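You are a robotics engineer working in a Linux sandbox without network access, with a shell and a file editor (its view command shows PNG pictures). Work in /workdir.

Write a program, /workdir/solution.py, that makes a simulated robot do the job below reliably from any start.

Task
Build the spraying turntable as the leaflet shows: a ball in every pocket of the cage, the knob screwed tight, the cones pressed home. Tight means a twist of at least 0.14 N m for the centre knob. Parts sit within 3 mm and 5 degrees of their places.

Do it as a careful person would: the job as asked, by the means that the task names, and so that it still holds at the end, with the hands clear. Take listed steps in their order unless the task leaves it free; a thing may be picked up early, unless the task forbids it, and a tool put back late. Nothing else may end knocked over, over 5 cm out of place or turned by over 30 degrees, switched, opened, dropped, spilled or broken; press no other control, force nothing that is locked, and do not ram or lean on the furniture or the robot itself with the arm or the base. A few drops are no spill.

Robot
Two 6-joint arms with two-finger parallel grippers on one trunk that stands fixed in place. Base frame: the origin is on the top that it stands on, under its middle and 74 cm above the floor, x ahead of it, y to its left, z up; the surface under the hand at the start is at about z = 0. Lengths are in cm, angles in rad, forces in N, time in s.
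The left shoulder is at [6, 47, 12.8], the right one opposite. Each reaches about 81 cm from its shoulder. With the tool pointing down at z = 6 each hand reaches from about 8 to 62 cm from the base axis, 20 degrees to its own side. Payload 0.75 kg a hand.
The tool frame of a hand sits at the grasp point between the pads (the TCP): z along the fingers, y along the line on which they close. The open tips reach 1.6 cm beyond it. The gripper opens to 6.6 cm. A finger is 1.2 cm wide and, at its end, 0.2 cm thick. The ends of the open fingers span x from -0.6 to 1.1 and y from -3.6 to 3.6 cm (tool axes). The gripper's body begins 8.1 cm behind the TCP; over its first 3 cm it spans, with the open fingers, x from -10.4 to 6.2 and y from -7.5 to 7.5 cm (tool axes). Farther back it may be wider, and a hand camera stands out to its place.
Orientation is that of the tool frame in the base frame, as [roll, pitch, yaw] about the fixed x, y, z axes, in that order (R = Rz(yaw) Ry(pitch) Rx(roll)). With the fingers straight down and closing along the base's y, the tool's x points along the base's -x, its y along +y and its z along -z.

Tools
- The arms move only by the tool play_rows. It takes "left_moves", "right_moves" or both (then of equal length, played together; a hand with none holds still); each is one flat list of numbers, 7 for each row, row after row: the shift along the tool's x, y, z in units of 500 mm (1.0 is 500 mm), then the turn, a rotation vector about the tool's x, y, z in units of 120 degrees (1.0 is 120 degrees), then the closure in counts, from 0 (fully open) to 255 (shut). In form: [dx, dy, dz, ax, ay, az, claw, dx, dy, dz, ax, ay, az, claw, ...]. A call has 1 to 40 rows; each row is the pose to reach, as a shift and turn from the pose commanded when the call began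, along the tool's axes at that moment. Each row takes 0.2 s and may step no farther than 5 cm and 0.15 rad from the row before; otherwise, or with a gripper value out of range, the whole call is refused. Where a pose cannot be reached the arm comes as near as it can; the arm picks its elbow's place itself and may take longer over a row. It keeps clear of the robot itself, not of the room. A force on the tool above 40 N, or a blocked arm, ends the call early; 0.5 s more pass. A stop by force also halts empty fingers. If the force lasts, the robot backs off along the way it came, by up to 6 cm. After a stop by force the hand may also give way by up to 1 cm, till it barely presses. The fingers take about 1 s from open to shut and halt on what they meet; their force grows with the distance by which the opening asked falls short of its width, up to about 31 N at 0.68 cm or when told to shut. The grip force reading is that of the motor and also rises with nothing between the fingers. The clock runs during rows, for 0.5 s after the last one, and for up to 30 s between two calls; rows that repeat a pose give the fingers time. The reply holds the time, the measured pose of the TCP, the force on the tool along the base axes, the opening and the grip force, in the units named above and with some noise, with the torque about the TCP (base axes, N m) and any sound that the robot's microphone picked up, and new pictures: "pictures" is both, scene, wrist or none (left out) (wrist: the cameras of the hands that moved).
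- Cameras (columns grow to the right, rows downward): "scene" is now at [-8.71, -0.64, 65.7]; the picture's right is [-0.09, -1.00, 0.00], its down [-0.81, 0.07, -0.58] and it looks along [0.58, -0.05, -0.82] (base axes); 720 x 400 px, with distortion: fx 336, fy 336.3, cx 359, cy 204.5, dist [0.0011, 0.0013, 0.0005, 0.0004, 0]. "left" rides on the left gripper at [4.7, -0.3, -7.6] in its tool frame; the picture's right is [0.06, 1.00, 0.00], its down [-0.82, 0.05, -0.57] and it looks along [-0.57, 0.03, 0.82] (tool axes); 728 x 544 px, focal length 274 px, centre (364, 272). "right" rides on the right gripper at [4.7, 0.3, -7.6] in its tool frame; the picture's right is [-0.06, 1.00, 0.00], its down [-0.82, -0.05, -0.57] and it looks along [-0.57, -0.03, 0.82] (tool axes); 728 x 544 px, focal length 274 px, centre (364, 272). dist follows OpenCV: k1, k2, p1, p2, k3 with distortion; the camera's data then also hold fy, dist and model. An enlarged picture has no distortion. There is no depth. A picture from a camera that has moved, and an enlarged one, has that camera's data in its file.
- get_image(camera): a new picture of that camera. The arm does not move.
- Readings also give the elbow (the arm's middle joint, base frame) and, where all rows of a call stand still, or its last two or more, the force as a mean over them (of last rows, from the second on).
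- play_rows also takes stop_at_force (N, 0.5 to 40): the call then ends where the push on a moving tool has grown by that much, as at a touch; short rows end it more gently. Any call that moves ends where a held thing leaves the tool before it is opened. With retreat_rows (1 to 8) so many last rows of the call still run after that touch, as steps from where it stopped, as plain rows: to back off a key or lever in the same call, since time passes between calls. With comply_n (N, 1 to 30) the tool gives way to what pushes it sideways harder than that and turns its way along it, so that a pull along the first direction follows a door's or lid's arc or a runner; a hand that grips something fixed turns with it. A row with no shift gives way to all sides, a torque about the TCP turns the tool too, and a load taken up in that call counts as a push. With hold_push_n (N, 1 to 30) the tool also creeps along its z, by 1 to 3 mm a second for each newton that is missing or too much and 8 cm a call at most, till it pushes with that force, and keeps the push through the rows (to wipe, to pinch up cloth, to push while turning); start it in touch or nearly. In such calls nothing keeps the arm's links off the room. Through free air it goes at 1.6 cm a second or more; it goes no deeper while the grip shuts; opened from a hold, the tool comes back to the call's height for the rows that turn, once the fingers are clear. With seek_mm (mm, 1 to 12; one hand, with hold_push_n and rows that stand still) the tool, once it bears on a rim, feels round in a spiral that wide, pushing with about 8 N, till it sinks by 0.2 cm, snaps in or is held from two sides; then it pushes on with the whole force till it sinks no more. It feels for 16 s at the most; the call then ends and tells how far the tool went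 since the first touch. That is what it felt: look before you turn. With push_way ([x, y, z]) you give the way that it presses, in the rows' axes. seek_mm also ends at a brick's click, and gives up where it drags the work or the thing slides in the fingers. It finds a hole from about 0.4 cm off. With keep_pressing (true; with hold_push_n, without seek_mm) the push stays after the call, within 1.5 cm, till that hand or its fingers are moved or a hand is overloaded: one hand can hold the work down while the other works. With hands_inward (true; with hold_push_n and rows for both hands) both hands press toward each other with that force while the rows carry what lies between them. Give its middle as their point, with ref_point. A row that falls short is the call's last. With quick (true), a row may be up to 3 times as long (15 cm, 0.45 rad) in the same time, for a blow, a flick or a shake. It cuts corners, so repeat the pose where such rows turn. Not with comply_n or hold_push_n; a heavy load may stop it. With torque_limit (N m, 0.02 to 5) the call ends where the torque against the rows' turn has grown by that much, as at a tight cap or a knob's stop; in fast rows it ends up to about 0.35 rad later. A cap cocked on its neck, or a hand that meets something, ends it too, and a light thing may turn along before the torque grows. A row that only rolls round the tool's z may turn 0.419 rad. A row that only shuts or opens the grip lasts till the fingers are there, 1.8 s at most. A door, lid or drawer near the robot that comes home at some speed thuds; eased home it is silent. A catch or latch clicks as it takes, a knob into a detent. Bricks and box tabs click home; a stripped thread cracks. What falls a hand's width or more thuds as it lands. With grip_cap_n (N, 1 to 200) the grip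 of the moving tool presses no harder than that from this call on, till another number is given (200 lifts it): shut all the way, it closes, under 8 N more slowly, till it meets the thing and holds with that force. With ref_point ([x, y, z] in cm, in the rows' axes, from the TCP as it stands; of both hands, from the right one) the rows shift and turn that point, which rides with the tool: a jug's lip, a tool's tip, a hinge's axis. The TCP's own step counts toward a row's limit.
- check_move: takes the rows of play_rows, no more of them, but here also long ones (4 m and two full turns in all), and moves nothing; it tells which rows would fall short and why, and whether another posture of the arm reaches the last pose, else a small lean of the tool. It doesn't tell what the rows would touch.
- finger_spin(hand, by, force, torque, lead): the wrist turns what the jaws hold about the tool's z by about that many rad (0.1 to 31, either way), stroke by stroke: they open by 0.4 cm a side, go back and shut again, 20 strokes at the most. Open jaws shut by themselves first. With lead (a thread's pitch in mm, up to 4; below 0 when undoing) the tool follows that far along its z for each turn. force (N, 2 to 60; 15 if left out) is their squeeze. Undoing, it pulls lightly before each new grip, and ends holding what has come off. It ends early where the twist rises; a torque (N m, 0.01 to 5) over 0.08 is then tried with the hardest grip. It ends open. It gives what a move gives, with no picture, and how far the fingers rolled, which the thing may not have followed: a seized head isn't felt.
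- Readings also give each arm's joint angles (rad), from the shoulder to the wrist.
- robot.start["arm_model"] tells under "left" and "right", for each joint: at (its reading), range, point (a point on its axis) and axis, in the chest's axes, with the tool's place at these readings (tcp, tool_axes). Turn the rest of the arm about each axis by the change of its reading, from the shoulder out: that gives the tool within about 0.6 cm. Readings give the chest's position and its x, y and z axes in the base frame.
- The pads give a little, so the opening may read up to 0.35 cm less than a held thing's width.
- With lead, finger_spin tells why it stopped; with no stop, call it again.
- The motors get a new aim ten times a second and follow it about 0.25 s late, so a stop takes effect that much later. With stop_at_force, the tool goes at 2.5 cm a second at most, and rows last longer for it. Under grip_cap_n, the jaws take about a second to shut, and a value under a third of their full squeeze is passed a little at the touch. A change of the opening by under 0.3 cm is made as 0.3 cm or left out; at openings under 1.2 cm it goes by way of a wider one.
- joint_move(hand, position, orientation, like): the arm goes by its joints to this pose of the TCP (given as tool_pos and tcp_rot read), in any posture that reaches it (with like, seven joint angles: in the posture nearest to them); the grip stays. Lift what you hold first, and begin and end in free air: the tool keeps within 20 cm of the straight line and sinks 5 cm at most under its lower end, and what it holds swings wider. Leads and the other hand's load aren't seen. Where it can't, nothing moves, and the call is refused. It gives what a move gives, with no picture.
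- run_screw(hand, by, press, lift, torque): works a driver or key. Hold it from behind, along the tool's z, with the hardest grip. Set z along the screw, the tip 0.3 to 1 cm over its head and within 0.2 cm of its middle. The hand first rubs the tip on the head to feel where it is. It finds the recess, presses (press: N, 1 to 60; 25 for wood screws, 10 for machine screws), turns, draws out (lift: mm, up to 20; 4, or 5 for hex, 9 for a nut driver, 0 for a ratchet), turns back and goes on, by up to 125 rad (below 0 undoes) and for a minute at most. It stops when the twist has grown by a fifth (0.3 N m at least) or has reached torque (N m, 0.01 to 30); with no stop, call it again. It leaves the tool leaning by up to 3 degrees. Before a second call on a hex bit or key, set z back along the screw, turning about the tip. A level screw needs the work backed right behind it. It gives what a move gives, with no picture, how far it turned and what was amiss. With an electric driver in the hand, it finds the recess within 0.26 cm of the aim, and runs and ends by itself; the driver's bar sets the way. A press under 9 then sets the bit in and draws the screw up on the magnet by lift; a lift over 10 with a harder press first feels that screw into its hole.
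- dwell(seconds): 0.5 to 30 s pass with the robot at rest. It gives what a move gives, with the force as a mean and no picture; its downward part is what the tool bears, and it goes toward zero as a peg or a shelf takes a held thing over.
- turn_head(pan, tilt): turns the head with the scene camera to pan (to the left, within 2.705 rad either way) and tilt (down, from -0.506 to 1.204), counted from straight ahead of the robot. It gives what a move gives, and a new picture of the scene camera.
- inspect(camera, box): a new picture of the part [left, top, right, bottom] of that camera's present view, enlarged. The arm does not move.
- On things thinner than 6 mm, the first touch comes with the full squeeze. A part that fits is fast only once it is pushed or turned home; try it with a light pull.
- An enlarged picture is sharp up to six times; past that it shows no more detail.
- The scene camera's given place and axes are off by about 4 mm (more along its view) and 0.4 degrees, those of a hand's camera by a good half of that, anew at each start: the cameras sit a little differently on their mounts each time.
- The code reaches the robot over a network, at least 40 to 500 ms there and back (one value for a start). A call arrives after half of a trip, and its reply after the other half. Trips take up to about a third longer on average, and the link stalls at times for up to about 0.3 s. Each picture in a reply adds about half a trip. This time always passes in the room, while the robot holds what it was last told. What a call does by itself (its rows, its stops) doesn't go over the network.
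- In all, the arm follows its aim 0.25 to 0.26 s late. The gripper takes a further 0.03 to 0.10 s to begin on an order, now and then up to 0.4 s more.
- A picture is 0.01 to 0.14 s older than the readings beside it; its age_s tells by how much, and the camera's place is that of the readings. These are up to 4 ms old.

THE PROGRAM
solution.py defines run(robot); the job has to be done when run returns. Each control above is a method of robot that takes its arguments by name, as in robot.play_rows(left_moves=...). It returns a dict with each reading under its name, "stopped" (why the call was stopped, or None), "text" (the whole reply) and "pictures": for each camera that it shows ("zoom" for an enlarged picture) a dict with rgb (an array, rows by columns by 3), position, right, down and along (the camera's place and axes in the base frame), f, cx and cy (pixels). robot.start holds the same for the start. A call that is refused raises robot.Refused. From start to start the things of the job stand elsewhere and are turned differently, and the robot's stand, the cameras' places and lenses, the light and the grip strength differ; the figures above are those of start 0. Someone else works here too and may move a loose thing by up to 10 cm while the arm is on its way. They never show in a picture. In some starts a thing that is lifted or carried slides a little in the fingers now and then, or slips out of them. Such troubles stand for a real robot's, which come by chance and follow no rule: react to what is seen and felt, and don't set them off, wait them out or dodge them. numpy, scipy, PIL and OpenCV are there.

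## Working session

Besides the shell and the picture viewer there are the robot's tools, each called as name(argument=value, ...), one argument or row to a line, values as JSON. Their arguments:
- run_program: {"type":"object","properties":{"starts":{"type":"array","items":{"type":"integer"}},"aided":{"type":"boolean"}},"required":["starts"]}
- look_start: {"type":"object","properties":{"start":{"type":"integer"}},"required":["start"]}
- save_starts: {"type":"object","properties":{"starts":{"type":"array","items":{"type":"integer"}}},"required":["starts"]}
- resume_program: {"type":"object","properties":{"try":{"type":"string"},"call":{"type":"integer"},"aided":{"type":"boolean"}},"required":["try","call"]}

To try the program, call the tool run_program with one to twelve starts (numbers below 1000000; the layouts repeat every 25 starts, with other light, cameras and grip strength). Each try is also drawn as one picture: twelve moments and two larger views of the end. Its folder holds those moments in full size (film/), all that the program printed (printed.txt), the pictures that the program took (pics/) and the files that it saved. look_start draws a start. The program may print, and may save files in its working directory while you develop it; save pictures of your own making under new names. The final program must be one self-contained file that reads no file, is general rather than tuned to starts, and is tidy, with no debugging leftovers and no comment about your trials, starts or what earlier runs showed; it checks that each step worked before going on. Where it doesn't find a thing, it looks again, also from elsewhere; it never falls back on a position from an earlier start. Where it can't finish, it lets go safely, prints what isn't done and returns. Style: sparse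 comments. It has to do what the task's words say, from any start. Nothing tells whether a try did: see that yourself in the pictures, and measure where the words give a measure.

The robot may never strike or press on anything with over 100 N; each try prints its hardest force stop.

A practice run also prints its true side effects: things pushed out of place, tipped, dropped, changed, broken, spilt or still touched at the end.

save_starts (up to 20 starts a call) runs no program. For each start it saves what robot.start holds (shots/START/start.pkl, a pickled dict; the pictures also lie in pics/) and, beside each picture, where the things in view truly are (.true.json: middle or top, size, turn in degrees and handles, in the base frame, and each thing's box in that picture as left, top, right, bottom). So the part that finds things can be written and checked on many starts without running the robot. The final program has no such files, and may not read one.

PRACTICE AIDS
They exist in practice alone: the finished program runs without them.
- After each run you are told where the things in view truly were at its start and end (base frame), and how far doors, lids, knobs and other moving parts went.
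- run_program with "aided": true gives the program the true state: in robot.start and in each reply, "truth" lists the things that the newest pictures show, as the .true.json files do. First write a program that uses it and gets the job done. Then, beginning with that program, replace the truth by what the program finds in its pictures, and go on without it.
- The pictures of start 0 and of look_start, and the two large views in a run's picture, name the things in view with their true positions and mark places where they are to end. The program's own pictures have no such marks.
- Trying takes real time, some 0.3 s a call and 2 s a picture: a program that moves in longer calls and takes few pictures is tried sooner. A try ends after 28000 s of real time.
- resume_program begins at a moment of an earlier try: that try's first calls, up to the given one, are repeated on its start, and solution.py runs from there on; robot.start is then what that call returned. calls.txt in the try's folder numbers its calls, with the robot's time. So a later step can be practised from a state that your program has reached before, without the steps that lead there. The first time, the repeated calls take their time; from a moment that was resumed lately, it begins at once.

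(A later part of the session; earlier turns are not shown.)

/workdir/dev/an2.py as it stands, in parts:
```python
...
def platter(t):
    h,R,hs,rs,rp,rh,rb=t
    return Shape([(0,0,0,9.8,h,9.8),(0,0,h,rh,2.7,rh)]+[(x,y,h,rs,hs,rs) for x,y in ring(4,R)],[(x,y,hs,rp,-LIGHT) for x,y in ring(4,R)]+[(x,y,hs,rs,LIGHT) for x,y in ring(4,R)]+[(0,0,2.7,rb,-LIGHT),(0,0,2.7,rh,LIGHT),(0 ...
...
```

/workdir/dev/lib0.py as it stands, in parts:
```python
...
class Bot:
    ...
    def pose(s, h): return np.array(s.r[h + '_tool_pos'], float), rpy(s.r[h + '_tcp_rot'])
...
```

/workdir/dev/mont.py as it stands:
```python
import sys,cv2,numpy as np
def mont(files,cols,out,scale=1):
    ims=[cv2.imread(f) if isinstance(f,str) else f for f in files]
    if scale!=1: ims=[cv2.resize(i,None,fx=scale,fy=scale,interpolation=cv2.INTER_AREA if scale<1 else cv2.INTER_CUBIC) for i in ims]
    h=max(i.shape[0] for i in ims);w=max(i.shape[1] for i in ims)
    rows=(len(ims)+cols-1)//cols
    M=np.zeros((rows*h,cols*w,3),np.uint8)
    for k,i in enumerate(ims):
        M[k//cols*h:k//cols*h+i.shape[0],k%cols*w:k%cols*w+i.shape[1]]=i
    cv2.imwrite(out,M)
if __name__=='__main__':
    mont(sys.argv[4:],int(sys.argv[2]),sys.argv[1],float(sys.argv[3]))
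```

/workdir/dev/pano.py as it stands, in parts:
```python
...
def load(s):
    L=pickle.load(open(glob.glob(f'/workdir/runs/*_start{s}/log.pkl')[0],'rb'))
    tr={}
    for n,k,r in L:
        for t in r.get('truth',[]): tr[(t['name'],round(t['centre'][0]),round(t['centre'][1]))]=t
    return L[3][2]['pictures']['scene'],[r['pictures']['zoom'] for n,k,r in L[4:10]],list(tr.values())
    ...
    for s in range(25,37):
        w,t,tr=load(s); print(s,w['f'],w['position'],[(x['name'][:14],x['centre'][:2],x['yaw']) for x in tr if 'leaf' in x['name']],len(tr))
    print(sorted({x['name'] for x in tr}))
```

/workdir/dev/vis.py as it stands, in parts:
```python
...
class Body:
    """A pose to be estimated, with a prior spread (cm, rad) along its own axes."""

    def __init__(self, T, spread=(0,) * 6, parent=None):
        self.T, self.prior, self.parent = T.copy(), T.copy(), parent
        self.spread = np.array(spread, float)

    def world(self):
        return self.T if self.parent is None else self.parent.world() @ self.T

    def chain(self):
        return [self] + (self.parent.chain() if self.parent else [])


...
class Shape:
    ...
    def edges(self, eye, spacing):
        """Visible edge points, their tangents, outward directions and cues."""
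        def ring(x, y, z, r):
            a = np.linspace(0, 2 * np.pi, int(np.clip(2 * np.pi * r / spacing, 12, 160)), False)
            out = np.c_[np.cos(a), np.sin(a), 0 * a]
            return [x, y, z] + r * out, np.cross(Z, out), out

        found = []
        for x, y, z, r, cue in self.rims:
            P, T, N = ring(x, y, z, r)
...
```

View /workdir/dev/m1.png

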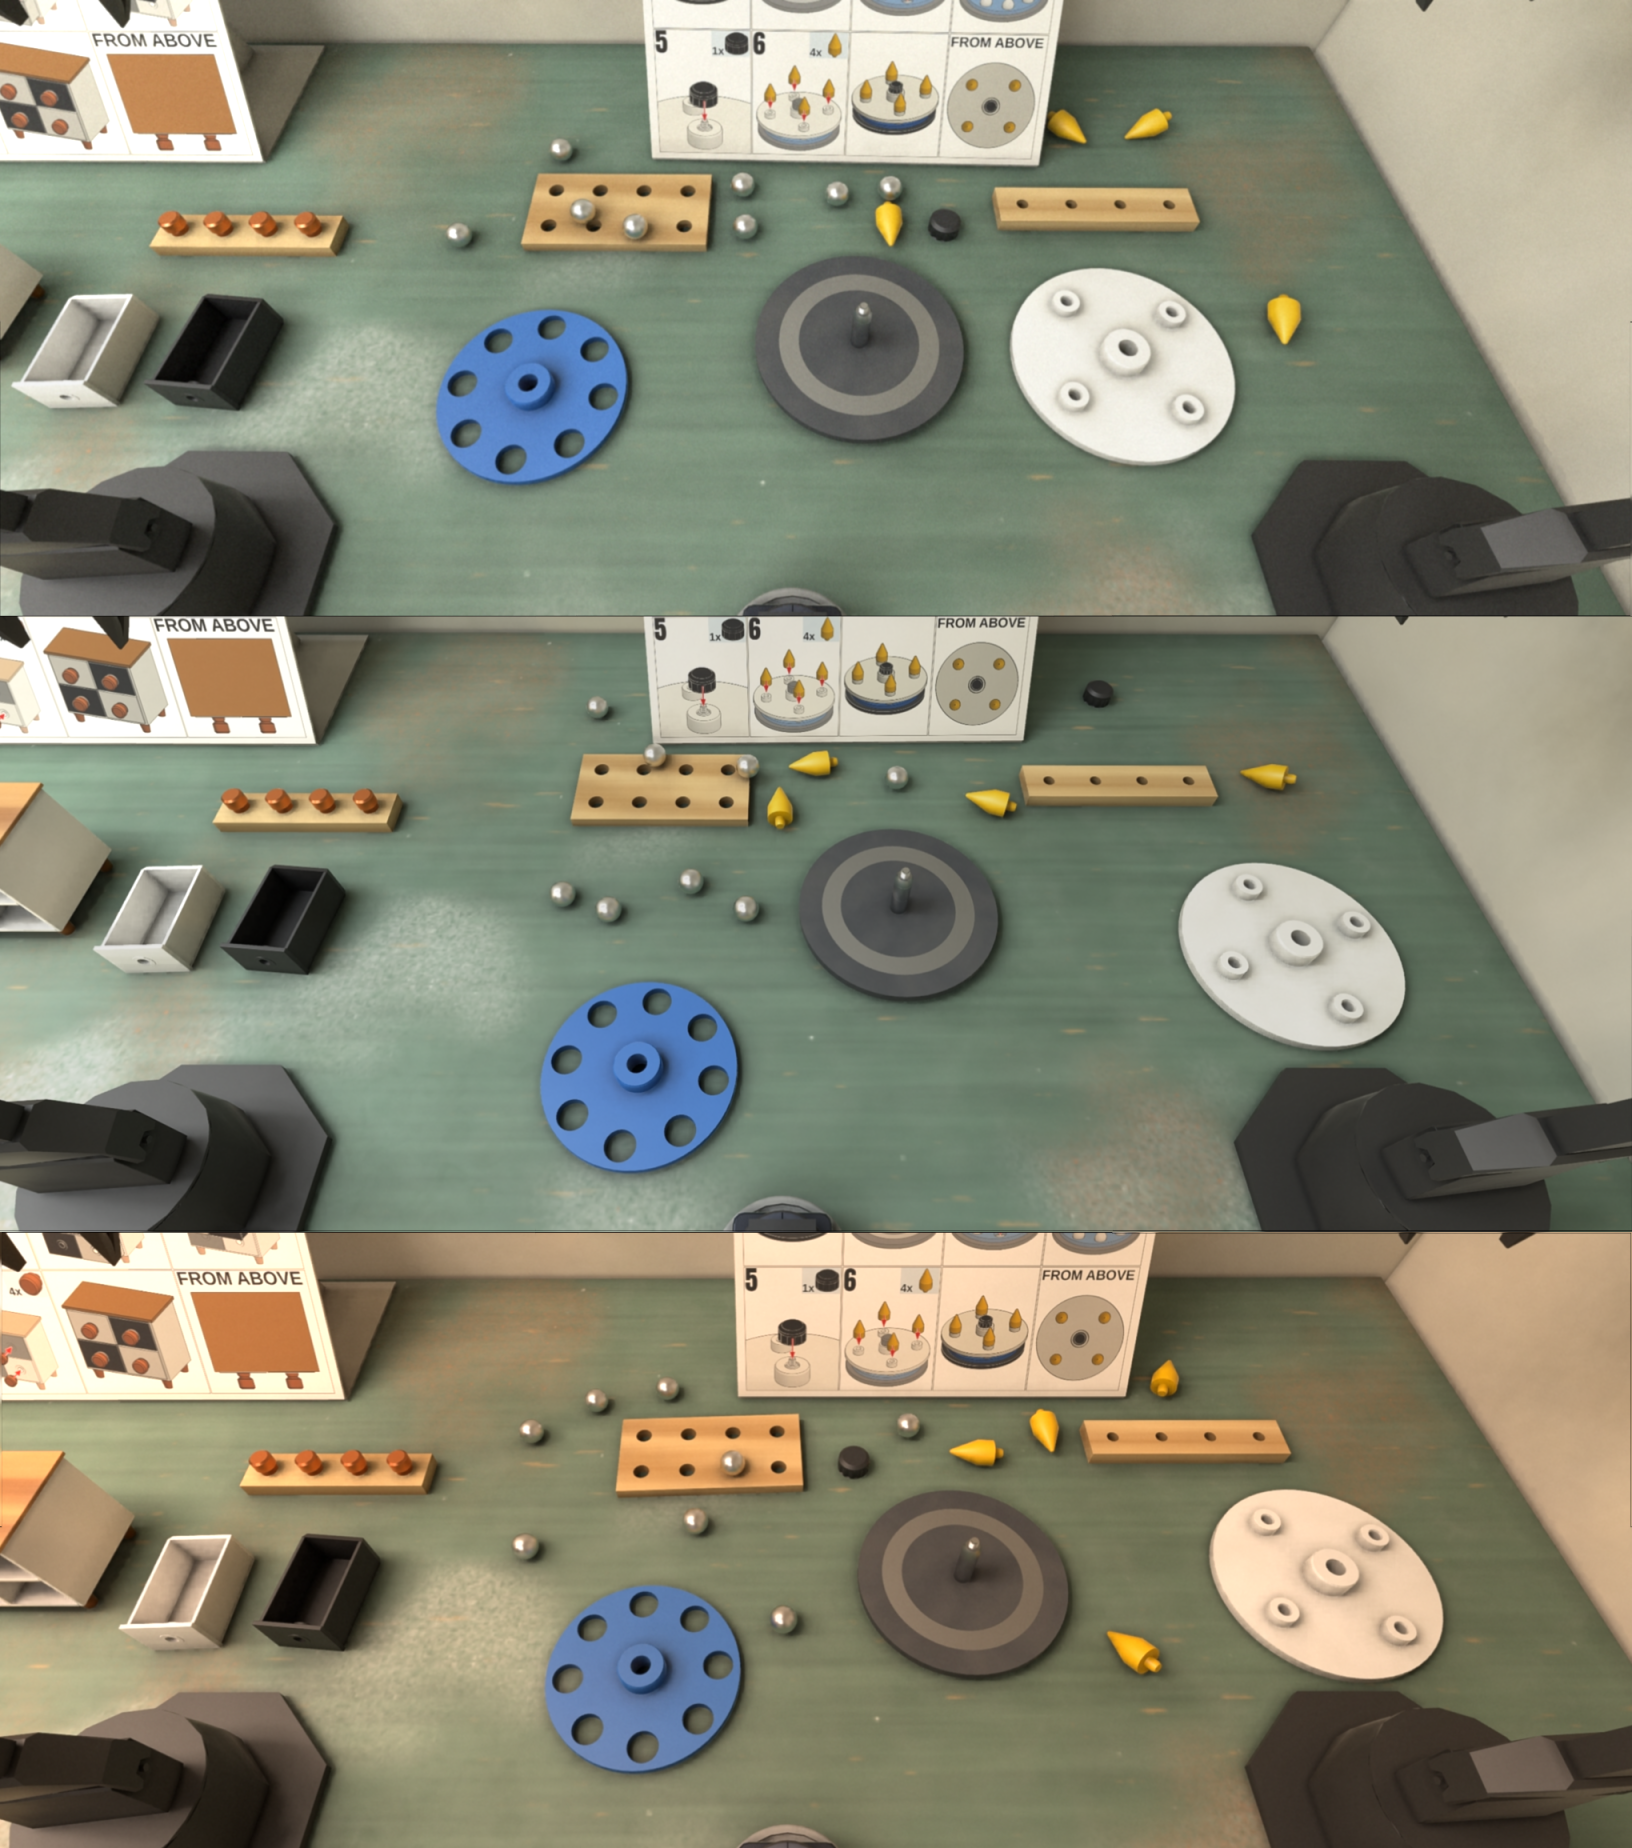

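```bash
mkdir -p /workdir/src; cd /workdir/src; cat > a_geometry.py <<'EOF'
"""Builds the spraying turntable: cage, balls, platter, knob, cones. Lengths are in cm."""
import cv2
import numpy as np
from scipy import ndimage
from scipy.spatial.transform import Rotation

X, Y, Z = np.eye(3)
DOWN = np.diag([-1.0, 1.0, -1.0])


class Setback(Exception):
    """A step did not work out and may be tried again."""


# ---------------------------------------------------------------- geometry

def turn(v):
    v = np.asarray(v, float)
    return Rotation.from_rotvec(v.reshape(-1, 3)).as_matrix().reshape(v.shape + (3,))


def about(axis, angle):
    return turn(np.multiply.outer(angle, axis))


def frame(p=(0, 0, 0), R=np.eye(3)):
    p = np.asarray(p, float)
    T = np.zeros(np.broadcast_shapes(p.shape[:-1], R.shape[:-2]) + (4, 4))
    T[..., :3, :3], T[..., :3, 3], T[..., 3, 3] = R[..., :3, :3], p, 1
    return T


def inv(T):
    return np.linalg.inv(T)


def apply(T, points):
    return np.asarray(points, float) @ T[:3, :3].T + T[:3, 3]


def shifted(T, by):
    return frame(T[..., :3, 3] + by, T)


def norm(v):
    return np.linalg.norm(v, axis=-1)


def unit(v):
    return v / (norm(v)[..., None] + 1e-12)


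def twist(T):
    return np.concatenate([T[..., :3, 3], Rotation.from_matrix(T[..., :3, :3]).as_rotvec()], -1)


def untwist(t):
    return frame(t[..., :3], turn(t[..., 3:]))


def swing(a, b):
    """The least turn that takes direction a to direction b."""
    axis = np.cross(a, b)
    return turn(unit(axis) * np.arctan2(norm(axis), a @ b))


def around(n):
    return np.arange(n) * 2 * np.pi / n


def ring(n, r, z=0.0):
    return np.c_[r * np.cos(around(n)), r * np.sin(around(n)), np.full(n, z)]
EOF
cat > b_vision.py <<'EOF'
from a_geometry import *  #dev


# ---------------------------------------------------------------- fitting shapes to pictures

class Body:
    """A pose to be estimated, with a prior spread (cm, rad) along its own axes."""

    def __init__(self, T, spread=(0,) * 6, parent=None):
        self.T, self.prior, self.parent = T.copy(), T.copy(), parent
        self.spread, self.cov = np.array(spread, float), None

    def world(self):
        return self.T if self.parent is None else self.parent.world() @ self.T

    def chain(self):
        return [self] + (self.parent.chain() if self.parent else [])


class View:
    """A picture, and its camera as a body that rides on a carrier."""

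    def __init__(self, picture, carrier=None, carrier_read=np.eye(4), gains=1.0):
        rgb = np.ascontiguousarray(picture['rgb'])
        self.f, self.c = picture['f'], np.array([picture['cx'], picture['cy']], float)
        if 'dist' in picture:
            K = np.array([[self.f, 0, self.c[0]], [0, picture.get('fy', self.f), self.c[1]], [0, 0, 1]])
            square = K.copy()
            square[1, 1] = self.f
            rgb = cv2.undistort(rgb, K, np.array(picture['dist'], float), None, square)
        self.c -= 0.5
        self.rgb = cv2.GaussianBlur((rgb * gains).astype(np.float32), (0, 0), 0.7)
        axes = Rotation.from_matrix(np.array([picture[k] for k in ('right', 'down', 'along')]).T).as_matrix()
        self.body = Body(inv(carrier_read) @ frame(picture['position'], axes), parent=carrier)

    def project(self, points):
        q = apply(inv(self.body.world()), points)
        return q[..., :2] / np.maximum(q[..., 2:], 1e-3) * self.f + self.c

    def eye(self):
        return self.body.world()[:3, 3]

    def at_height(self, point, z):
        """The point at height z on the same line of sight."""
        eye = self.eye()
        return eye + (point - eye) * (z - eye[2]) / (point[..., 2:] - eye[2])

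    def inside(self, uv, margin=0):
        return ((uv >= margin) & (uv <= np.array(self.rgb.shape[1::-1]) - 1 - margin)).all(-1)

    def sample(self, uv):
        flat = uv.reshape(-1, uv.shape[-2], 2).astype(np.float32)
        out = cv2.remap(self.rgb, flat, None, cv2.INTER_LINEAR, borderMode=cv2.BORDER_REPLICATE)
        return out.reshape(uv.shape[:-1] + (3,))

    def paste(self, tiles, corner, size, f):
        """Become a sharper picture, pieced together from enlargements."""
        def warp(view, image):
            k = f / view.f
            return cv2.warpAffine(image, np.c_[k * np.eye(2), -corner * f - k * view.c], tuple((size * f).astype(int)))

        coarse = warp(self, self.rgb)
        total, weight = coarse * 1e-3, 1e-3
        for tile in tiles:
            inner = np.pad(np.ones(tile.rgb.shape[:2], np.uint8), 1)
            image, w = warp(tile, tile.rgb), warp(tile, cv2.distanceTransform(inner, cv2.DIST_L1, 3)[1:-1, 1:-1]) ** 2
            shared = w[::8, ::8] > 4
            gain = np.median(coarse[::8, ::8][shared] / (image[::8, ::8][shared] + 1), 0)
            total, weight = total + image * gain * w[..., None], weight + w[..., None]
        self.rgb, self.f, self.c = total / weight, f, -corner * f


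class Shape:
    """A part as upright cone frustums (x, y, z0, r0, z1, r1) and the edges that show on it.

    rims are circles (x, y, z, r, cue); outline is the cue of the first `outlined` solids' silhouette.
    A cue weighs r, g and b so that their sum falls across the edge, going outward; ANY takes every edge.
    """

    def __init__(self, solids, rims=(), outline=None, outlined=None):
        self.solids, self.rims, self.outline = np.array(solids, float), rims, outline
        self.outlined = self.solids[:outlined]

    def hides(self, eye, points, start=0.0):
        x, y, z0, r0, z1, r1 = self.solids.T[:, :, None]
        d = eye - points
        dz = np.where(abs(d[:, 2]) < 1e-9, 1e-9, d[:, 2])
        a, b = (z0 - points[:, 2]) / dz, (z1 - points[:, 2]) / dz
        lo, hi = np.maximum(np.minimum(a, b), start), np.minimum(np.maximum(a, b), 1)
        slope = (r1 - r0) / (z1 - z0)
        px, py, r, dr = points[:, 0] - x, points[:, 1] - y, r0 + slope * (points[:, 2] - z0), slope * dz
        qa, qb = d[:, 0] ** 2 + d[:, 1] ** 2 - dr ** 2, px * d[:, 0] + py * d[:, 1] - r * dr
        mid = np.clip(-qb / np.where(abs(qa) < 1e-9, 1e-9, qa), lo, np.maximum(lo, hi))
        least = np.min([(qa * t + 2 * qb) * t for t in (lo, mid, hi)], 0) + px ** 2 + py ** 2 - r ** 2
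        return ((hi > lo) & (least < 0)).any(0)

    def edges(self, eye, spacing):
        """Visible edge points, their tangents, outward directions and cues."""
        def circle(x, y, z, r):
            out = ring(int(np.clip(2 * np.pi * r / spacing, 12, 160)), 1)
            return [x, y, z] + r * out, np.cross(Z, out), out

        found = []
        for x, y, z, r, cue in self.rims:
            P, T, N = circle(x, y, z, r)
            keep = ~self.hides(eye, P + 0.02 * Z)
            found.append((P[keep], T[keep], N[keep], np.tile(cue, (keep.sum(), 1))))
        if self.outline is not None:
            parts = [circle(*c) for c in {(s[0], s[1], *s[k:k + 2]) for s in self.outlined for k in (2, 4)}]
            for x, y, z0, r0, z1, r1 in self.outlined:
                e = eye - [x, y, z0]
                cos = (r0 + (r1 - r0) / (z1 - z0) * e[2]) / (np.hypot(*e[:2]) + 1e-9)
                for side in (-1, 1) if abs(cos) < 1 else ():
                    out = about(Z, np.arctan2(e[1], e[0]) + side * np.arccos(cos))[0:3, 0]
                    A, B = [x, y, z0] + r0 * out, [x, y, z1] + r1 * out
                    n = max(1, int(norm(B - A) / spacing))
                    t = (np.arange(n)[:, None] + 0.5) / n
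                    parts.append((A + t * (B - A), np.tile(unit(B - A), (n, 1)), np.tile(out, (n, 1))))
            P, T, N = (np.concatenate(a) for a in zip(*parts))
            across = unit(np.cross(T, eye - P))
            across *= np.sign((across * N).sum(1))[:, None]
            keep = ~self.hides(eye, P + 0.01 * across, -9.0)
            found.append((P[keep], T[keep], across[keep], np.tile(self.outline, (keep.sum(), 1))))
        return [np.concatenate(a) for a in zip(*found)]


class Sphere:
    def __init__(self, radius):
        self.radius = radius

    def hides(self, eye, points):
        return norm(np.cross(points, unit(eye - points))) < self.radius

    def edges(self, eye, spacing):
        sight, sin = unit(eye), min(self.radius / norm(eye), 0.99)
        out = ring(int(np.clip(2 * np.pi * self.radius / spacing, 32, 160)), 1) @ swing(Z, sight).T
        points = self.radius * (sin * sight + np.sqrt(1 - sin ** 2) * out)
        return points, np.cross(sight, out), out, np.tile(ANY, (len(out), 1))


def trace(view, shape, body, reach, blockers=()):
    """The picture's edges near the shape's: model points, their pixels and normals, and how many were sought."""
    W, eye = body.world(), view.eye()
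    P, T, N, cue = shape.edges(apply(inv(W), eye), 4 * norm(eye - W[:3, 3]) / view.f)
    world = apply(W, P)
    uv = view.project(world)
    tangent = unit(view.project(apply(W, P + 0.01 * T)) - uv)
    normal = tangent[:, ::-1] * [1, -1]
    normal *= np.sign(((view.project(apply(W, P + 0.01 * N)) - uv) * normal).sum(1))[:, None]
    keep = view.inside(uv, 4)
    for other, at in blockers:
        back = inv(at.world())
        keep &= ~other.hides(apply(back, eye), apply(back, world))
    P, uv, tangent, normal, cue = (a[keep] for a in (P, uv, tangent, normal, cue))
    if not len(P):
        return P, uv, normal, 0
    s = np.arange(-reach - 1.5, reach + 1.6, 0.5)
    line = uv[:, None] + s[:, None] * normal[:, None]
    colour = sum(view.sample(line + k * tangent[:, None]) for k in (-1.2, 0, 1.2)) / 3
    change = colour[:, :-4] - colour[:, 4:]
    fall = (change * cue[:, None]).sum(2) if cue.any() else norm(change) / 2
    a, b, c, s = fall[:, :-2], fall[:, 1:-1], fall[:, 2:], s[3:-3]
    score = np.where((b >= a) & (b > c) & (b > 4), np.sqrt(abs(b)), 0) * np.exp(-0.5 * (s / reach) ** 2)
    rows, best = np.arange(len(P)), score.argmax(1)
    a, b, c = a[rows, best], b[rows, best], c[rows, best]
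    offset = s[best] + 0.25 * (a - c) / np.minimum(a - 2 * b + c, -1e-6)
    ok = score[rows, best] > 0
    return P[ok], (uv + offset[:, None] * normal)[ok], normal[ok], len(P)


def fit(sights, reaches=(10, 6, 3, 2, 2)):
    """Move all free bodies till the shapes lie on the edges in the pictures.

    A sight is (view, shape, body[, blockers]). Gives, for each, the share of its edge points that agree.
    """
    bodies = []
    for view, _, body, *_ in sights:
        bodies += [b for b in dict.fromkeys(body.chain() + view.body.chain()) if b.spread.any() and b not in bodies]
    spread = np.concatenate([b.spread for b in bodies])
    for reach in reaches:
        traces = [trace(view, shape, body, reach, *rest) for view, shape, body, *rest in sights]
        for scale in (reach / 2, reach / 3, reach / 4):
            away = np.concatenate([twist(inv(b.prior) @ b.T) for b in bodies]) / np.maximum(spread, 1e-9)
            H, g, shares = np.eye(len(spread)), -away * (spread > 0), []
            for (view, _, body, *_), (P, uv, normal, sought) in zip(sights, traces):
                world, C = apply(body.world(), P), view.body.world()
                q = apply(inv(C), world)
                error = ((uv - view.project(world)) * normal).sum(1)
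                grad = np.c_[normal, -(normal * q[:, :2]).sum(1) / q[:, 2]] * view.f / q[:, 2:] @ C[:3, :3].T
                J = np.zeros((len(P), len(bodies), 6))
                for k, b in enumerate(bodies):
                    B, sign = b.world(), (b in body.chain()) - (b in view.body.chain())
                    if sign:
                        J[:, k] = sign * np.c_[grad @ B[:3, :3], np.cross(world - B[:3, 3], grad) @ B[:3, :3]]
                J = J.reshape(len(P), len(spread)) * spread
                w = 1 / (1 + (error / scale) ** 2) ** 2 / (2 * scale) ** 2
                H += J.T @ (J * w[:, None])
                g += J.T @ (w * error)
                shares.append((abs(error) < 1).sum() / max(sought, 20))
            for b, step in zip(bodies, (np.linalg.solve(H, g) * spread).reshape(-1, 6)):
                b.T = b.T @ untwist(step)
    cov = inv(H) * np.outer(spread, spread)
    for k, b in enumerate(bodies):
        b.cov = cov[6 * k:6 * k + 6, 6 * k:6 * k + 6]
    return shares


def best_fit(views, shape, guesses, spread, reaches, parent=None):
    """Fit the shape from each guess; gives the best share of agreeing edges and its pose."""
    bodies = [Body(T, spread, parent) for T in guesses]
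    shares = [np.mean(fit([(view, shape, body) for view in views], reaches)) for body in bodies]
    return max(shares), bodies[np.argmax(shares)].T


# ---------------------------------------------------------------- the parts

ANY, LIGHT = np.zeros(3), np.ones(3) / 3
BLUE, YELLOW, GREEN = np.array([-0.7, 0, 0.7]), np.array([0.4, 0.3, -0.7]), np.array([-1.2, 2.4, -1.2])
POCKETS, SOCKETS = ring(8, 6.4, 1.25), ring(4, 6.8, 2.0)
PEG = 0.95
BASE = Shape([(0, 0, 0, 9.5, 1.4, 9.5), (0, 0, 1.4, 0.75, 6.7, 0.75), (0, 0, 6.7, 0.4, 7.6, 0.4)],
             [(0, 0, 1.4, 5.49, -LIGHT), (0, 0, 1.4, 7.31, LIGHT)], -GREEN, 1)
CAGE = Shape([(0, 0, 0, 8.3, 0.9, 8.3), (0, 0, 0.9, 1.9, 2.4, 1.9)],
             [(x, y, 0.9, 1.27, -BLUE) for x, y, _ in POCKETS] + [(0, 0, 2.4, 0.82, -LIGHT)], BLUE, 1)
PLATTER = Shape([(0, 0, 0, 9.8, 0.9, 9.8), (0, 0, 0.9, 1.9, 2.7, 1.9)]
                + [(x, y, 0.9, 1.2, z, 1.2) for x, y, z in SOCKETS],
                [(*socket, r, cue) for socket in SOCKETS for r, cue in ((0.535, -LIGHT), (1.19, LIGHT))]
                + [(0, 0, 2.7, 0.8, -LIGHT), (0, 0, 2.7, 1.91, LIGHT), (0, 0, 0.9, 9.8, LIGHT)])
BALL = Sphere(1.25)
KNOB = Shape([(0, 0, 0, 1.55, 1.55, 1.55), (0, 0, 1.55, 1.55, 1.8, 1.35)], outline=-LIGHT)
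CONE = Shape([(0, 0, 0, 0.41, 0.28, 0.5), (0, 0, 0.28, 0.5, PEG, 0.5), (0, 0, PEG, 1.3, 2.5, 1.3),
              (0, 0, 2.5, 1.3, 5.18, 0.19), (0, 0, 5.18, 0.19, 5.3, 0.1)], outline=YELLOW)
EOF
cd ../dev; cat > t_ortho.py <<'EOF'
import sys; sys.path.insert(0,'/workdir/src')
from b_vision import *
from pano import load
from mont import mont
def panorama(s,carrier=None):
    w,t,tr=load(s); v=View(w,carrier); v.paste([View(x) for x in t],np.array([-.98,-.31]),np.array([2.04,.77]),1000); return v,tr
if __name__=='__main__':
    ims=[]
    for s in range(25,37):
        v,tr=panorama(s)
        g=np.stack(np.meshgrid(np.arange(85,5,-.25),np.arange(70,-90,-.25),0,indexing='ij'),-1)[:,:,0]
        im=v.sample(v.project(g)); med=np.median(im[80:280,120:480].reshape(-1,3),0); print(s,med)
        ims.append(np.clip(im/med*[100,130,110],0,255).astype(np.uint8)[...,::-1])
    mont(ims,3,'m1.png')
EOF
python3 t_ortho.py
```

```text
25 [121.02817 137.00662 115.54106]
26 [112.249405 128.7843   109.841034]
27 [122.29786 137.01549 116.80676]
28 [120.176445 129.48526  105.63538 ]
29 [131.80727  129.7467    98.259285]
30 [106.22586  108.382065  82.509315]
31 [122.500534 137.28421  121.594574]
32 [118.52026 137.38107 122.35747]
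33 [137.4938  153.68272 132.49782]
34 [116.8477  135.1507  115.49082]
35 [109.12798 126.64491 109.30524]
36 [126.54399  133.9559   106.108826]
```

View /workdir/dev/m1.png

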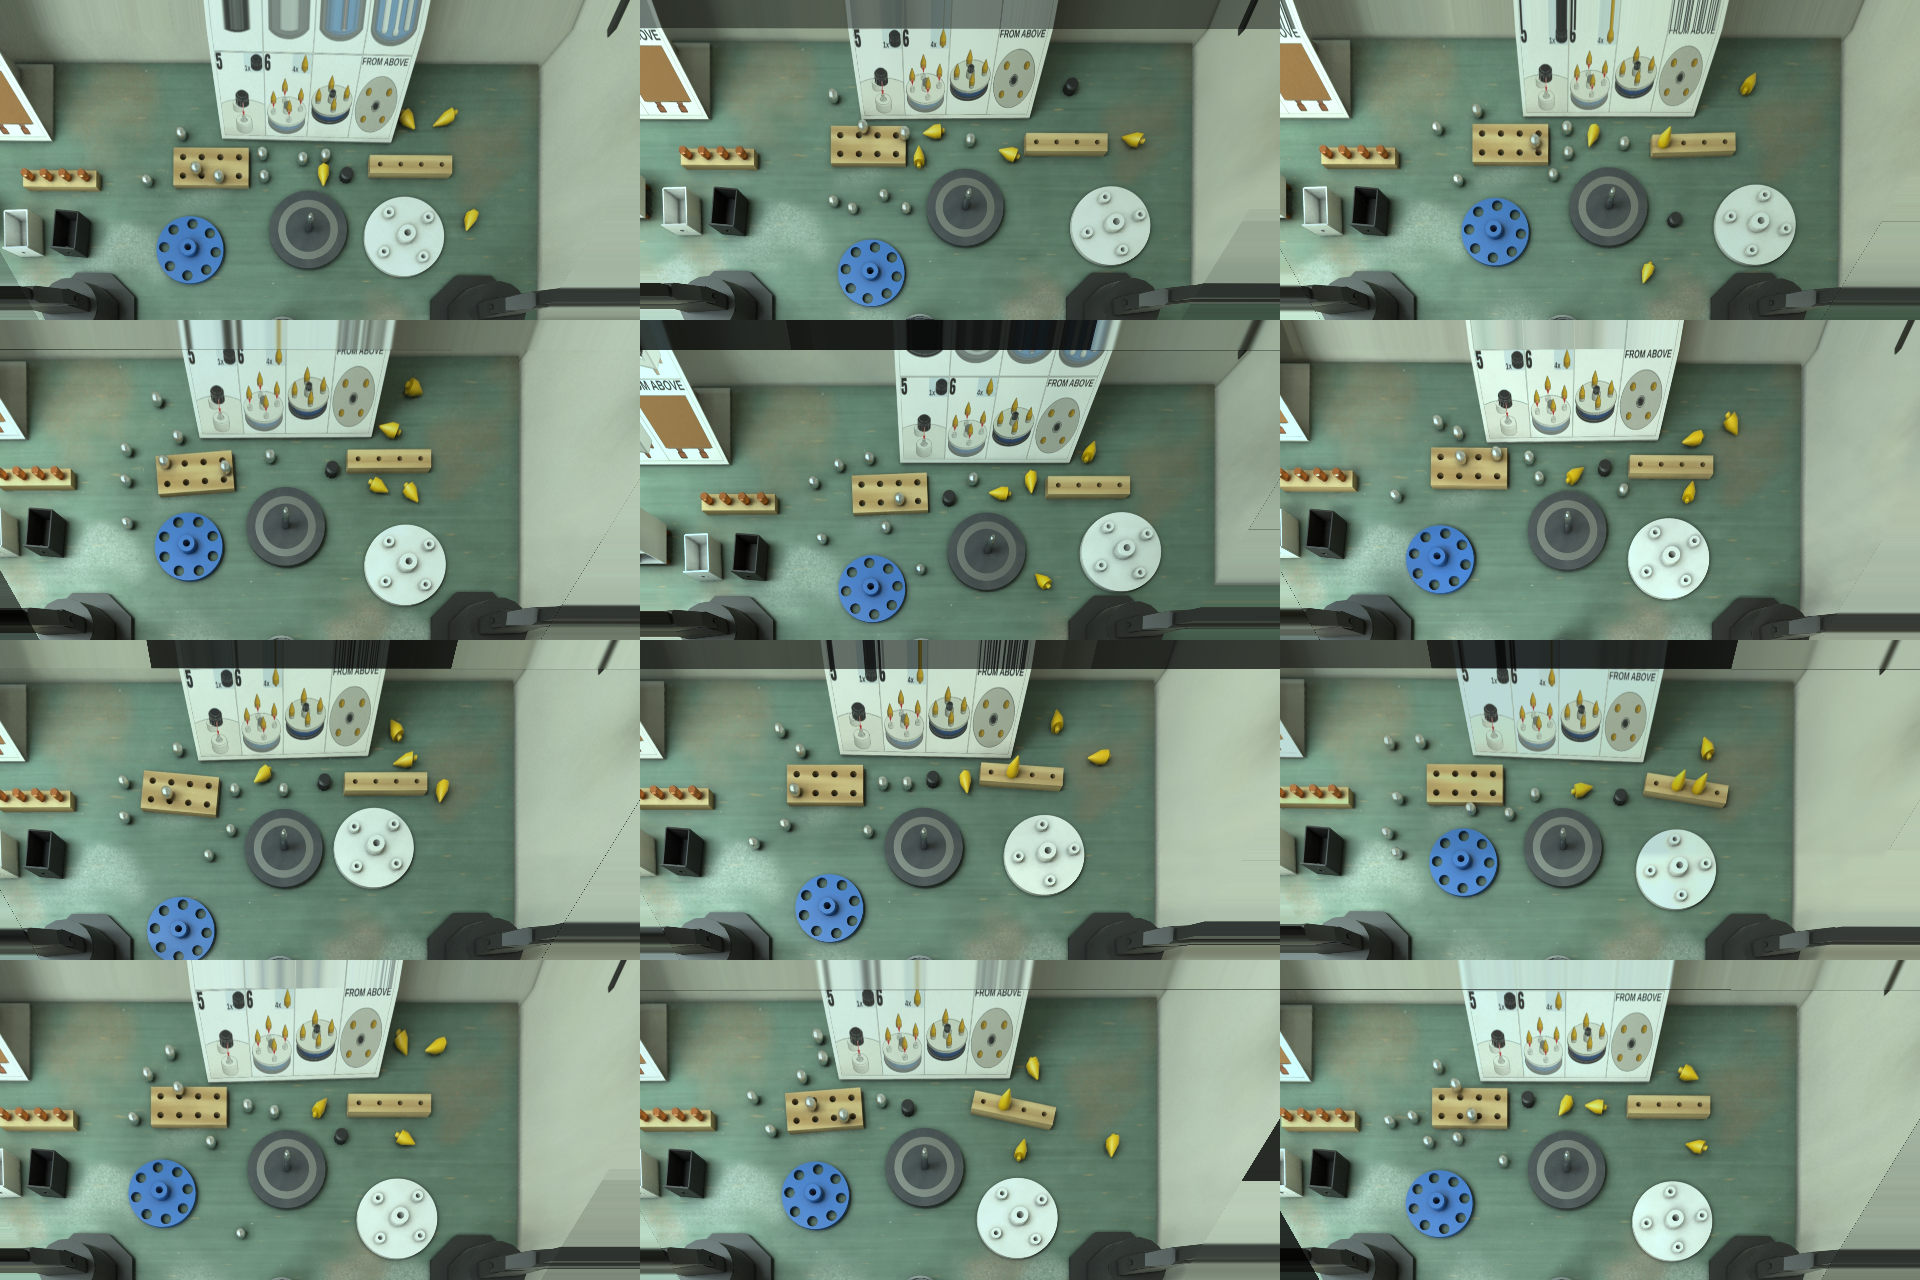

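```bash
cd /workdir/src; cat > c_finding.py <<'EOF'
from b_vision import *  #dev


# ---------------------------------------------------------------- finding things

TABLE_COLOUR = np.array([110.0, 130.0, 112.0])
FLAT, UPRIGHT = (2, 2, 0, 0, 0, 0.5), (2, 2, 0, 0, 0, 0)
BLOCK_TOP, BOARD_TOP, LEAFLET_WIDTH, LEAFLET_LEAN = 1.6, 1.2, 42.0, 0.36


class Block:
    """An obstacle: an upright box with rounded corners, whose front may lean back."""

    def __init__(self, centre, half, radius, top, yaw=0.0, lean=0.0):
        self.back = inv(frame([*centre[:2], 0], about(Z, yaw)))
        self.half, self.radius, self.top, self.lean = np.array(half, float), radius, top, lean

    def distance(self, points):
        p = apply(self.back, points)
        dx = np.maximum(p[..., 0], self.lean * p[..., 2] - p[..., 0]) - self.half[0]
        dy, dz = abs(p[..., 1]) - self.half[1], p[..., 2] - self.top
        side = np.hypot(np.maximum(dx, 0), np.maximum(dy, 0)) + np.minimum(np.maximum(dx, dy), 0) - self.radius
        return np.hypot(np.maximum(side, 0), np.maximum(dz, 0)) + np.minimum(np.maximum(side, dz), 0)


class TopView:
    """A picture laid onto the table, with the table's colour as its reference."""
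    step, height = 0.125, 1.2

    def __init__(self, view):
        self.view = view
        self.x, self.y = np.arange(2, 80, self.step), np.arange(-86, 76, self.step)
        self.points = np.stack(np.meshgrid(self.x, self.y, self.height, indexing='ij'), -1)[:, :, 0]
        uv = view.project(self.points)
        rgb, self.free = view.sample(uv), view.inside(uv, 2)
        middle = self.free & (abs(self.points[..., :2] - [38, -5]) < [28, 48]).all(-1)
        lit = rgb[middle if middle.any() else self.free][::7]
        lit = lit[lit[:, 1] > 0.45 * np.percentile(lit[:, 1], 75)]
        self.gains = TABLE_COLOUR / np.median(lit, 0)
        self.r, self.g, self.b = np.moveaxis(rgb * self.gains, -1, 0).astype(np.float32) + 1
        self.yellow = (self.b < 0.38 * self.r) & (self.g > 0.66 * self.r) & (self.r > 60)
        self.dark = np.maximum(self.r, np.maximum(self.g, self.b)) < 78

    def blur(self, image, size):
        return cv2.GaussianBlur(image.astype(np.float32), (0, 0), size / self.step)

    def disc(self, radius):
        n = 2 * int(radius / self.step) + 1
        return cv2.getStructuringElement(cv2.MORPH_ELLIPSE, (n, n))

    def morph(self, mask, kind, radius):
        return cv2.morphologyEx(mask.astype(np.uint8), kind, self.disc(radius)) > 0

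    def blobs(self, mask, least, most):
        _, labels, stats, _ = cv2.connectedComponentsWithStats(mask.astype(np.uint8))
        areas = stats[:, cv2.CC_STAT_AREA] * self.step ** 2
        return [self.points[labels == k] for k in range(1, len(areas)) if least < areas[k] < most]

    def peaks(self, score, least, apart, most):
        score, found = np.where(self.free, score, -np.inf), []
        for _ in range(most):
            i, j = np.unravel_index(score.argmax(), score.shape)
            if score[i, j] < least:
                break
            found.append(self.points[i, j])
            score[np.ix_(abs(self.x - self.x[i]) < apart, abs(self.y - self.y[j]) < apart)] = -np.inf
        return found

    def rule_out(self, blocks):
        """Leave out what lies in or behind these obstacles."""
        coarse = self.points[::4, ::4]
        for z in (1.2, 2.5, 4, 6, 8, 11, 14, 18, 23):
            for block in blocks:
                if z <= block.top:
                    hit = block.distance(self.view.at_height(coarse, z)) < 0
                    self.free &= ~hit.repeat(4, 0).repeat(4, 1)[:len(self.x), :len(self.y)]

    def walls(self):
        green = (self.g - self.r) / self.g
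        across = np.percentile(green[(self.x > 20) & (self.x < 65)], 70, 0) > 0.07
        along = np.percentile(green[:, (self.y > -55) & (self.y < 45)], 75, 1) > 0.07
        right, back = self.y[across.argmax()], self.x[::-1][along[::-1].argmax()]
        return [Block((40, right - 50), (99, 49), 0, 99), Block((back + 51, 0), (50, 199), 0, 99)]

    def leaflets(self):
        """Standing sheets, by the long, straight, white edge at their foot."""
        rise = np.clip(self.b[6:] - self.b[:-6] - 20, 0, 60) * ((self.b[6:] > 150) & (self.x[6:, None] < 68))
        size, n = rise.shape[::-1], int(LEAFLET_WIDTH / self.step)
        slopes = np.arange(-0.2, 0.2, 0.008)
        lines = [cv2.warpAffine(rise, np.array([[1, 0, 0], [k, 1, -k * size[0] / 2]]), size) for k in slopes]
        score, found = np.array([cv2.blur(line, (n, 3), borderType=cv2.BORDER_CONSTANT)[::2, ::2] for line in lines]), []
        for _ in range(2):
            k, i, j = np.unravel_index(score.argmax(), score.shape)
            y = self.y[2 * j]
            if score[k, i, j] > 8:
                x = self.x[2 * i + 3] - slopes[k] * (y - self.y.mean())
                centre = self.view.at_height(np.array([x, y, self.height]), 0) + about(Z, slopes[k]) @ [9.7, 0, 0]
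                found.append(Block(centre, (9.7, LEAFLET_WIDTH / 2), 0.2, 26.5, slopes[k], LEAFLET_LEAN))
            score[:, :, abs(self.y[::2] - y) < LEAFLET_WIDTH + 2] = 0
        return found

    def clutter(self):
        """Wooden boards and dark boxes."""
        wood = (self.r > 1.03 * self.g) & (self.b < 0.75 * self.r) & ~self.morph(self.yellow, cv2.MORPH_DILATE, 0.4)
        wood = self.morph(self.morph(wood & self.free, cv2.MORPH_OPEN, 0.3), cv2.MORPH_CLOSE, 1)
        dark, found = self.morph(self.dark & self.free, cv2.MORPH_OPEN, 2.2), []
        for mask, top in ((wood, BLOCK_TOP), (dark, 7)):
            for blob in self.blobs(mask, 18, 400):
                centre, size, angle = cv2.minAreaRect(blob[:, :2].astype(np.float32))
                found.append(Block(centre, np.array(size) / 2, 0, top, np.radians(angle)))
        return found

    def discs(self, shape):
        """Likely middles of the base, the cage or the platter."""
        grey = (self.r + self.g + self.b) / 3
        look = {BASE: (self.g < 1.09 * self.r) & (self.b > 0.9 * self.r) & (grey > 50) & (grey < 150),
                CAGE: self.b > 1.35 * self.r, PLATTER: self.b > 160}[shape].astype(np.float32)
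        inner, outer = self.disc(shape.solids[0, 3] - 0.3), self.disc(shape.solids[0, 3] + 2.5)
        within, near = (cv2.filter2D(look, -1, k.astype(np.float32)) for k in (inner, outer))
        return self.peaks(within / inner.sum() - (near - within) / (outer.sum() - inner.sum()), 0.2, 6, 3)

    def balls(self):
        shine = self.blur(self.b, 0.45) - self.blur(self.b, 1.3)
        found = []
        for point in self.peaks(shine, 9, 1.5, 40):
            share, T = best_fit([self.view], BALL, [frame(point)], UPRIGHT, self.reaches(point))
            colours = self.view.sample(self.view.project(T[:3, 3] + np.r_[ring(24, 0.35), ring(24, 0.7)])) * self.gains
            r, g, b = colours.mean(0)
            if share > 0.6 and abs(r - b) < 0.25 * g and g > 90 and np.ptp(colours[:, 1]) > 30:
                found.append((share, T))
        return distinct(found, 1.8)

    def knobs(self):
        found = []
        for blob in self.blobs(self.morph(self.dark & self.free, cv2.MORPH_OPEN, 1), 5, 24):
            middle = self.view.at_height(blob.mean(0), 0.9)
            found.append(best_fit([self.view], KNOB, [frame(middle - 0.9 * Z)], UPRIGHT, self.reaches(middle)))
        return distinct([f for f in found if f[0] > 0.5], 2)

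    def cones(self, boards):
        mask, found = self.morph(self.yellow & self.free, cv2.MORPH_OPEN, 0.2), []
        for blob in self.blobs(mask, 3, 70):
            for _ in range(4):
                if len(blob) * self.step ** 2 < 3:
                    break
                share, T = self.cone_at(blob, boards)
                if share < 0.4:
                    break
                found.append((share, T))
                back = inv(T)
                blob = blob[~CONE.hides(apply(back, self.view.eye()), apply(back, blob) * 0.85 + 0.35 * Z, -9.0)]
        return distinct(found, 2)

    def cone_at(self, blob, boards):
        """The resting pose whose outline covers most of the blob, fitted to the edges."""
        blob, eye = blob[::4], self.view.eye()
        seeds = [blob.mean(0)] + (list(blob[::len(blob) // 6]) if len(blob) * 4 * self.step ** 2 > 16 else [])
        ranked = []
        for seed in seeds:
            on_wood = any(b.distance(self.view.at_height(seed, 3.2) * [1, 1, 0]) < 0 for b in boards)
            for rest in cone_rests(on_wood):
                middle = apply(rest, [0, 0, 2.45])
                T = shifted(rest, self.view.at_height(seed, middle[2]) - middle)
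                back = inv(T)
                ranked.append((CONE.hides(apply(back, eye), apply(back, blob), -9.0).sum(), T))
        ranked.sort(key=lambda r: -r[0])
        fits = []
        for _, T in ranked[:10]:
            carrier = Body(frame(T[:3, 3]), FLAT)
            body = Body(frame(R=T), parent=carrier)
            fits.append((fit([(self.view, CONE, body)], self.reaches(T[:3, 3]))[0], body.world()))
        return max(fits, key=lambda f: f[0])

    def reaches(self, point):
        reach = max(0.6 * self.view.f / norm(point - self.view.eye()), 4)
        return reach, 0.6 * reach, 2.5, 2


def cone_rests(on_wood):
    """How a cone can rest: on its side, on its flank, and in or on a board."""
    lying = [frame([0, 0, 1.3], about(Y, np.pi / 2)), frame([0, 0, 2.155], about(Y, 1.9635))]
    if on_wood:
        lying.append(shifted(lying[0], BOARD_TOP * Z))
    rests = [frame(R=about(Z, yaw)) @ T for T in lying for yaw in around(16)]
    return rests + [frame([0, 0, BLOCK_TOP - PEG])] * on_wood


def distinct(found, apart):
    """The poses, best first, without those that repeat a better one."""
    kept = []
    for share, T in sorted(found, key=lambda f: -f[0]):
        if all(norm(T[:3, 3] - other[:3, 3]) > apart for other in kept):
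            kept.append(T)
            SHARES.append((share, T))  #dev
    return kept
SHARES = []  #dev
EOF
cd ../dev; cat > t_find.py <<'EOF'
import sys,time; sys.path.insert(0,'/workdir/src')
from c_finding import *
import c_finding
from t_ortho import panorama,mont
np.set_printoptions(suppress=True,precision=2,linewidth=200)
ims=[]
for s in map(int,sys.argv[1:]):
    cam=Body(frame([-8.66,0,65.73]),(.4,.4,.4,.007,.007,.007))
    from pano import load
    w,t,tr=load(s); v=View(w,cam,cam.T); v.paste([View(x) for x in t],np.array([-.98,-.31]),np.array([2.04,.77]),1000)
    t0=time.time(); top=TopView(v); fixed=top.walls()+top.leaflets(); top.rule_out(fixed); t1=time.time()
    sp=cam.spread.copy(); cam.spread[:]=0; D={}; txt=''
    for name,sh,n in (('base',BASE,1),('cage',CAGE,8),('platter',PLATTER,4)):
        G=[frame(p*[1,1,0],about(Z,a)) for p in top.discs(sh) for a in (np.arange(0,2*np.pi/n-.01,.26) if n>1 else [0])]
        q,T=best_fit([v],sh,G,FLAT,(12,8,5,3)); D[name]=(sh,Body(T,FLAT)); txt+=' %s %d %.2f'%(name,len(G),q)
    cam.spread[:]=sp; q=fit([(v,sh,b) for sh,b in D.values()],(4,3,2,2)); cam.spread[:]=0; t2=time.time()
    top=TopView(v); fixed=top.walls()+top.leaflets()
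    own=[Block((6,y),(0,0),14,14) for y in (47,-47)]
    top.rule_out(fixed+own+[Block(b.T[:3,3],(0,0),sh.solids[0,3],1.4) for sh,b in D.values()]+[Block(D['base'][1].T[:3,3],(0,0),1.2,8)])
    cl=top.clutter(); t3=time.time()
    out={}
    for name,f in (('steel ball',top.balls),('centre knob',top.knobs),('paint cone',lambda:top.cones([b for b in cl if b.top<2]))):
        SHARES.clear(); f(); out[name]=list(SHARES)
    print(s,txt,np.array(q),'t %.1f %.1f %.1f %.1f'%(t1-t0,t2-t1,t3-t2,time.time()-t3),[(inv(b.back)[:2,3].round(1).tolist()) for b in fixed[2:]])
    for name,F in out.items():
        truth=[x for x in tr if x['name']==name]; line=[]
        for q,T in F:
            c=apply(T,[0,0,{'s':0,'c':.9,'p':2.65}[name[0]]])
            x=min(truth,key=lambda x:norm(v.at_height(c,x['centre'][2])-x['centre'])); e=norm(v.at_height(c,x['centre'][2])-x['centre'])
            line.append('%.2f/%s'%(q,'%.1f'%e if e<2 else 'FALSE%s'%c[:2])+('/%d:%d'%(np.degrees(np.arccos(T[2,2])),x['tilt']) if name[0]=='p' else ''))
        print('    ',name,len(truth),' '.join(line))
    im=np.dstack([top.b,top.g,top.r])*np.where(top.free,1,.6)[...,None]
    for b in cl+fixed: im[abs(b.distance(top.points*[1,1,0]))<.12]=(0,0,255)
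    ims.append(np.clip(im,0,255).astype(np.uint8)[::-1,::-1])
mont(ims,3,'m1.png',.5)
EOF
python3 t_find.py $(seq 25 36)
```

```text
25  base 3 0.05 cage 9 0.83 platter 21 0.88 [0.04 0.9  0.88] t 0.5 0.5 0.5 0.4 [[59.9, -6.6], [23.0, -86.2]]
     steel ball 8 0.94/0.7 0.94/0.7 0.84/0.7 0.84/0.8 0.75/0.7 0.75/0.7
     centre knob 1 0.91/0.7
     paint cone 4 1.00/0.7/89:90 0.98/0.9/112:112 0.96/0.9/89:90 0.94/0.6/89:90
26  base 3 0.04 cage 9 0.56 platter 21 0.55 [0.04 0.87 0.9 ] t 0.4 0.5 0.4 0.4 [[65.8, -6.3], [65.7, 56.0]]
     steel ball 8 0.88/0.8 0.84/0.9 0.78/1.0 0.75/1.0
     centre knob 1 
     paint cone 4 1.00/0.9/89:90 0.98/0.9/89:90 0.96/0.8/89:90 0.94/0.8/112:112
27  base 3 0.79 cage 9 0.93 platter 21 0.68 [0.88 0.9  0.9 ] t 0.5 0.6 0.5 0.5 [[65.2, -11.8], [64.9, 55.9]]
     steel ball 8 0.94/0.6 0.84/0.6 0.84/0.5 0.72/0.5 0.66/0.4 0.62/0.4
     centre knob 1 
     paint cone 4 1.00/0.6/89:90 0.98/0.4/89:90 0.96/0.6/89:0 0.74/0.6/89:90
28  base 3 0.57 cage 9 0.92 platter 21 0.37 [0.88 0.92 0.92] t 0.5 0.6 0.5 0.5 [[64.7, -0.8], [23.2, -81.6]]
     steel ball 8 0.84/0.3 0.78/0.2 0.62/0.3
     centre knob 1 
     paint cone 4 0.96/0.3/89:90 0.96/0.5/112:112 0.95/0.2/112:90 0.95/0.3/89:90
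29  base 3 0.87 cage 9 0.80 platter 21 0.92 [0.87 0.86 0.91] t 0.5 0.6 0.5 0.5 [[59.6, -16.0], [59.4, 56.0]]
     steel ball 8 0.91/0.1 0.72/0.2
     centre knob 1 
     paint cone 4 1.00/0.2/112:112 1.00/0.2/89:90 1.00/0.2/89:90 0.95/0.2/89:90
30  base 3 0.49 cage 9 0.82 platter 21 0.41 [0.86 0.96 0.87] t 0.5 0.6 0.5 0.4 [[64.2, -2.5], [21.5, -84.1]]
     steel ball 8 0.91/0.5 0.88/0.6 0.84/0.4 0.75/0.8 0.75/0.6 0.72/0.5
     centre knob 1 0.93/0.8
     paint cone 4 1.00/1.0/89:90 1.00/0.7/89:90 1.00/1.0/89:90 0.86/1.0/112:112
31  base 3 0.89 cage 9 0.89 platter 21 0.92 [0.88 0.89 0.92] t 0.5 0.6 0.5 0.4 [[65.4, -0.3], [24.2, -87.6]]
     steel ball 8 0.91/0.5 0.88/0.4 0.75/0.5 0.69/0.5
     centre knob 1 
     paint cone 4 1.00/0.5/89:90 1.00/0.5/89:90 1.00/0.6/112:112 0.98/0.6/89:90
32  base 3 0.53 cage 9 0.80 platter 21 0.92 [0.88 0.91 0.93] t 0.4 0.6 0.5 0.5 [[65.6, -1.4], [24.6, -81.0]]
     steel ball 8 0.81/0.5 0.72/0.4 0.69/0.5 0.62/0.5
     centre knob 1 
     paint cone 4 1.00/0.5/89:90 1.00/0.5/0:0 1.00/0.6/89:90 0.98/0.6/89:90
33  base 3 0.87 cage 9 0.96 platter 21 0.91 [0.87 0.89 0.91] t 0.4 0.6 0.5 0.5 [[65.0, 0.1], [23.1, -81.9]]
     steel ball 8 0.62/0.5
     centre knob 1 
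     paint cone 4 1.00/0.3/89:0 1.00/0.3/89:90 0.98/0.3/0:0 0.97/0.5/89:90
34  base 3 0.87 cage 9 0.92 platter 21 0.87 [0.86 0.94 0.9 ] t 0.4 0.6 0.5 0.5 [[64.7, -2.6], [23.0, 56.0]]
     steel ball 8 0.88/0.3 0.84/0.3 0.78/0.3 0.75/0.4 0.62/0.3 0.62/0.4
     centre knob 1 0.89/0.4
     paint cone 4 1.00/0.4/89:90 0.98/0.5/89:90 0.96/0.5/89:90 0.96/0.6/112:112
35  base 3 0.53 cage 9 0.94 platter 21 0.59 [0.88 0.92 0.92] t 0.4 0.6 0.5 0.5 [[64.7, -0.5], [23.6, -84.0]]
     steel ball 8 0.97/0.6 0.94/0.6 0.75/0.7 0.72/0.6 0.72/0.6
     centre knob 1 0.93/0.6/workdir/dev/t_find.py:30: RuntimeWarning: invalid value encountered in arccos
  line.append('%.2f/%s'%(q,'%.1f'%e if e<2 else 'FALSE%s'%c[:2])+('/%d:%d'%(np.degrees(np.arccos(T[2,2])),x['tilt']) if name[0]=='p' else ''))
Traceback (most recent call last):
  File "/workdir/dev/t_find.py", line 30, in <module>
    line.append('%.2f/%s'%(q,'%.1f'%e if e<2 else 'FALSE%s'%c[:2])+('/%d:%d'%(np.degrees(np.arccos(T[2,2])),x['tilt']) if name[0]=='p' else ''))
                                                                    ~~~~~~~~^~~~~~~~~~~~~~~~~~~~~~~~~~~~~~~~~~~~~~~~~~
ValueError: cannot convert float NaN to integer
```

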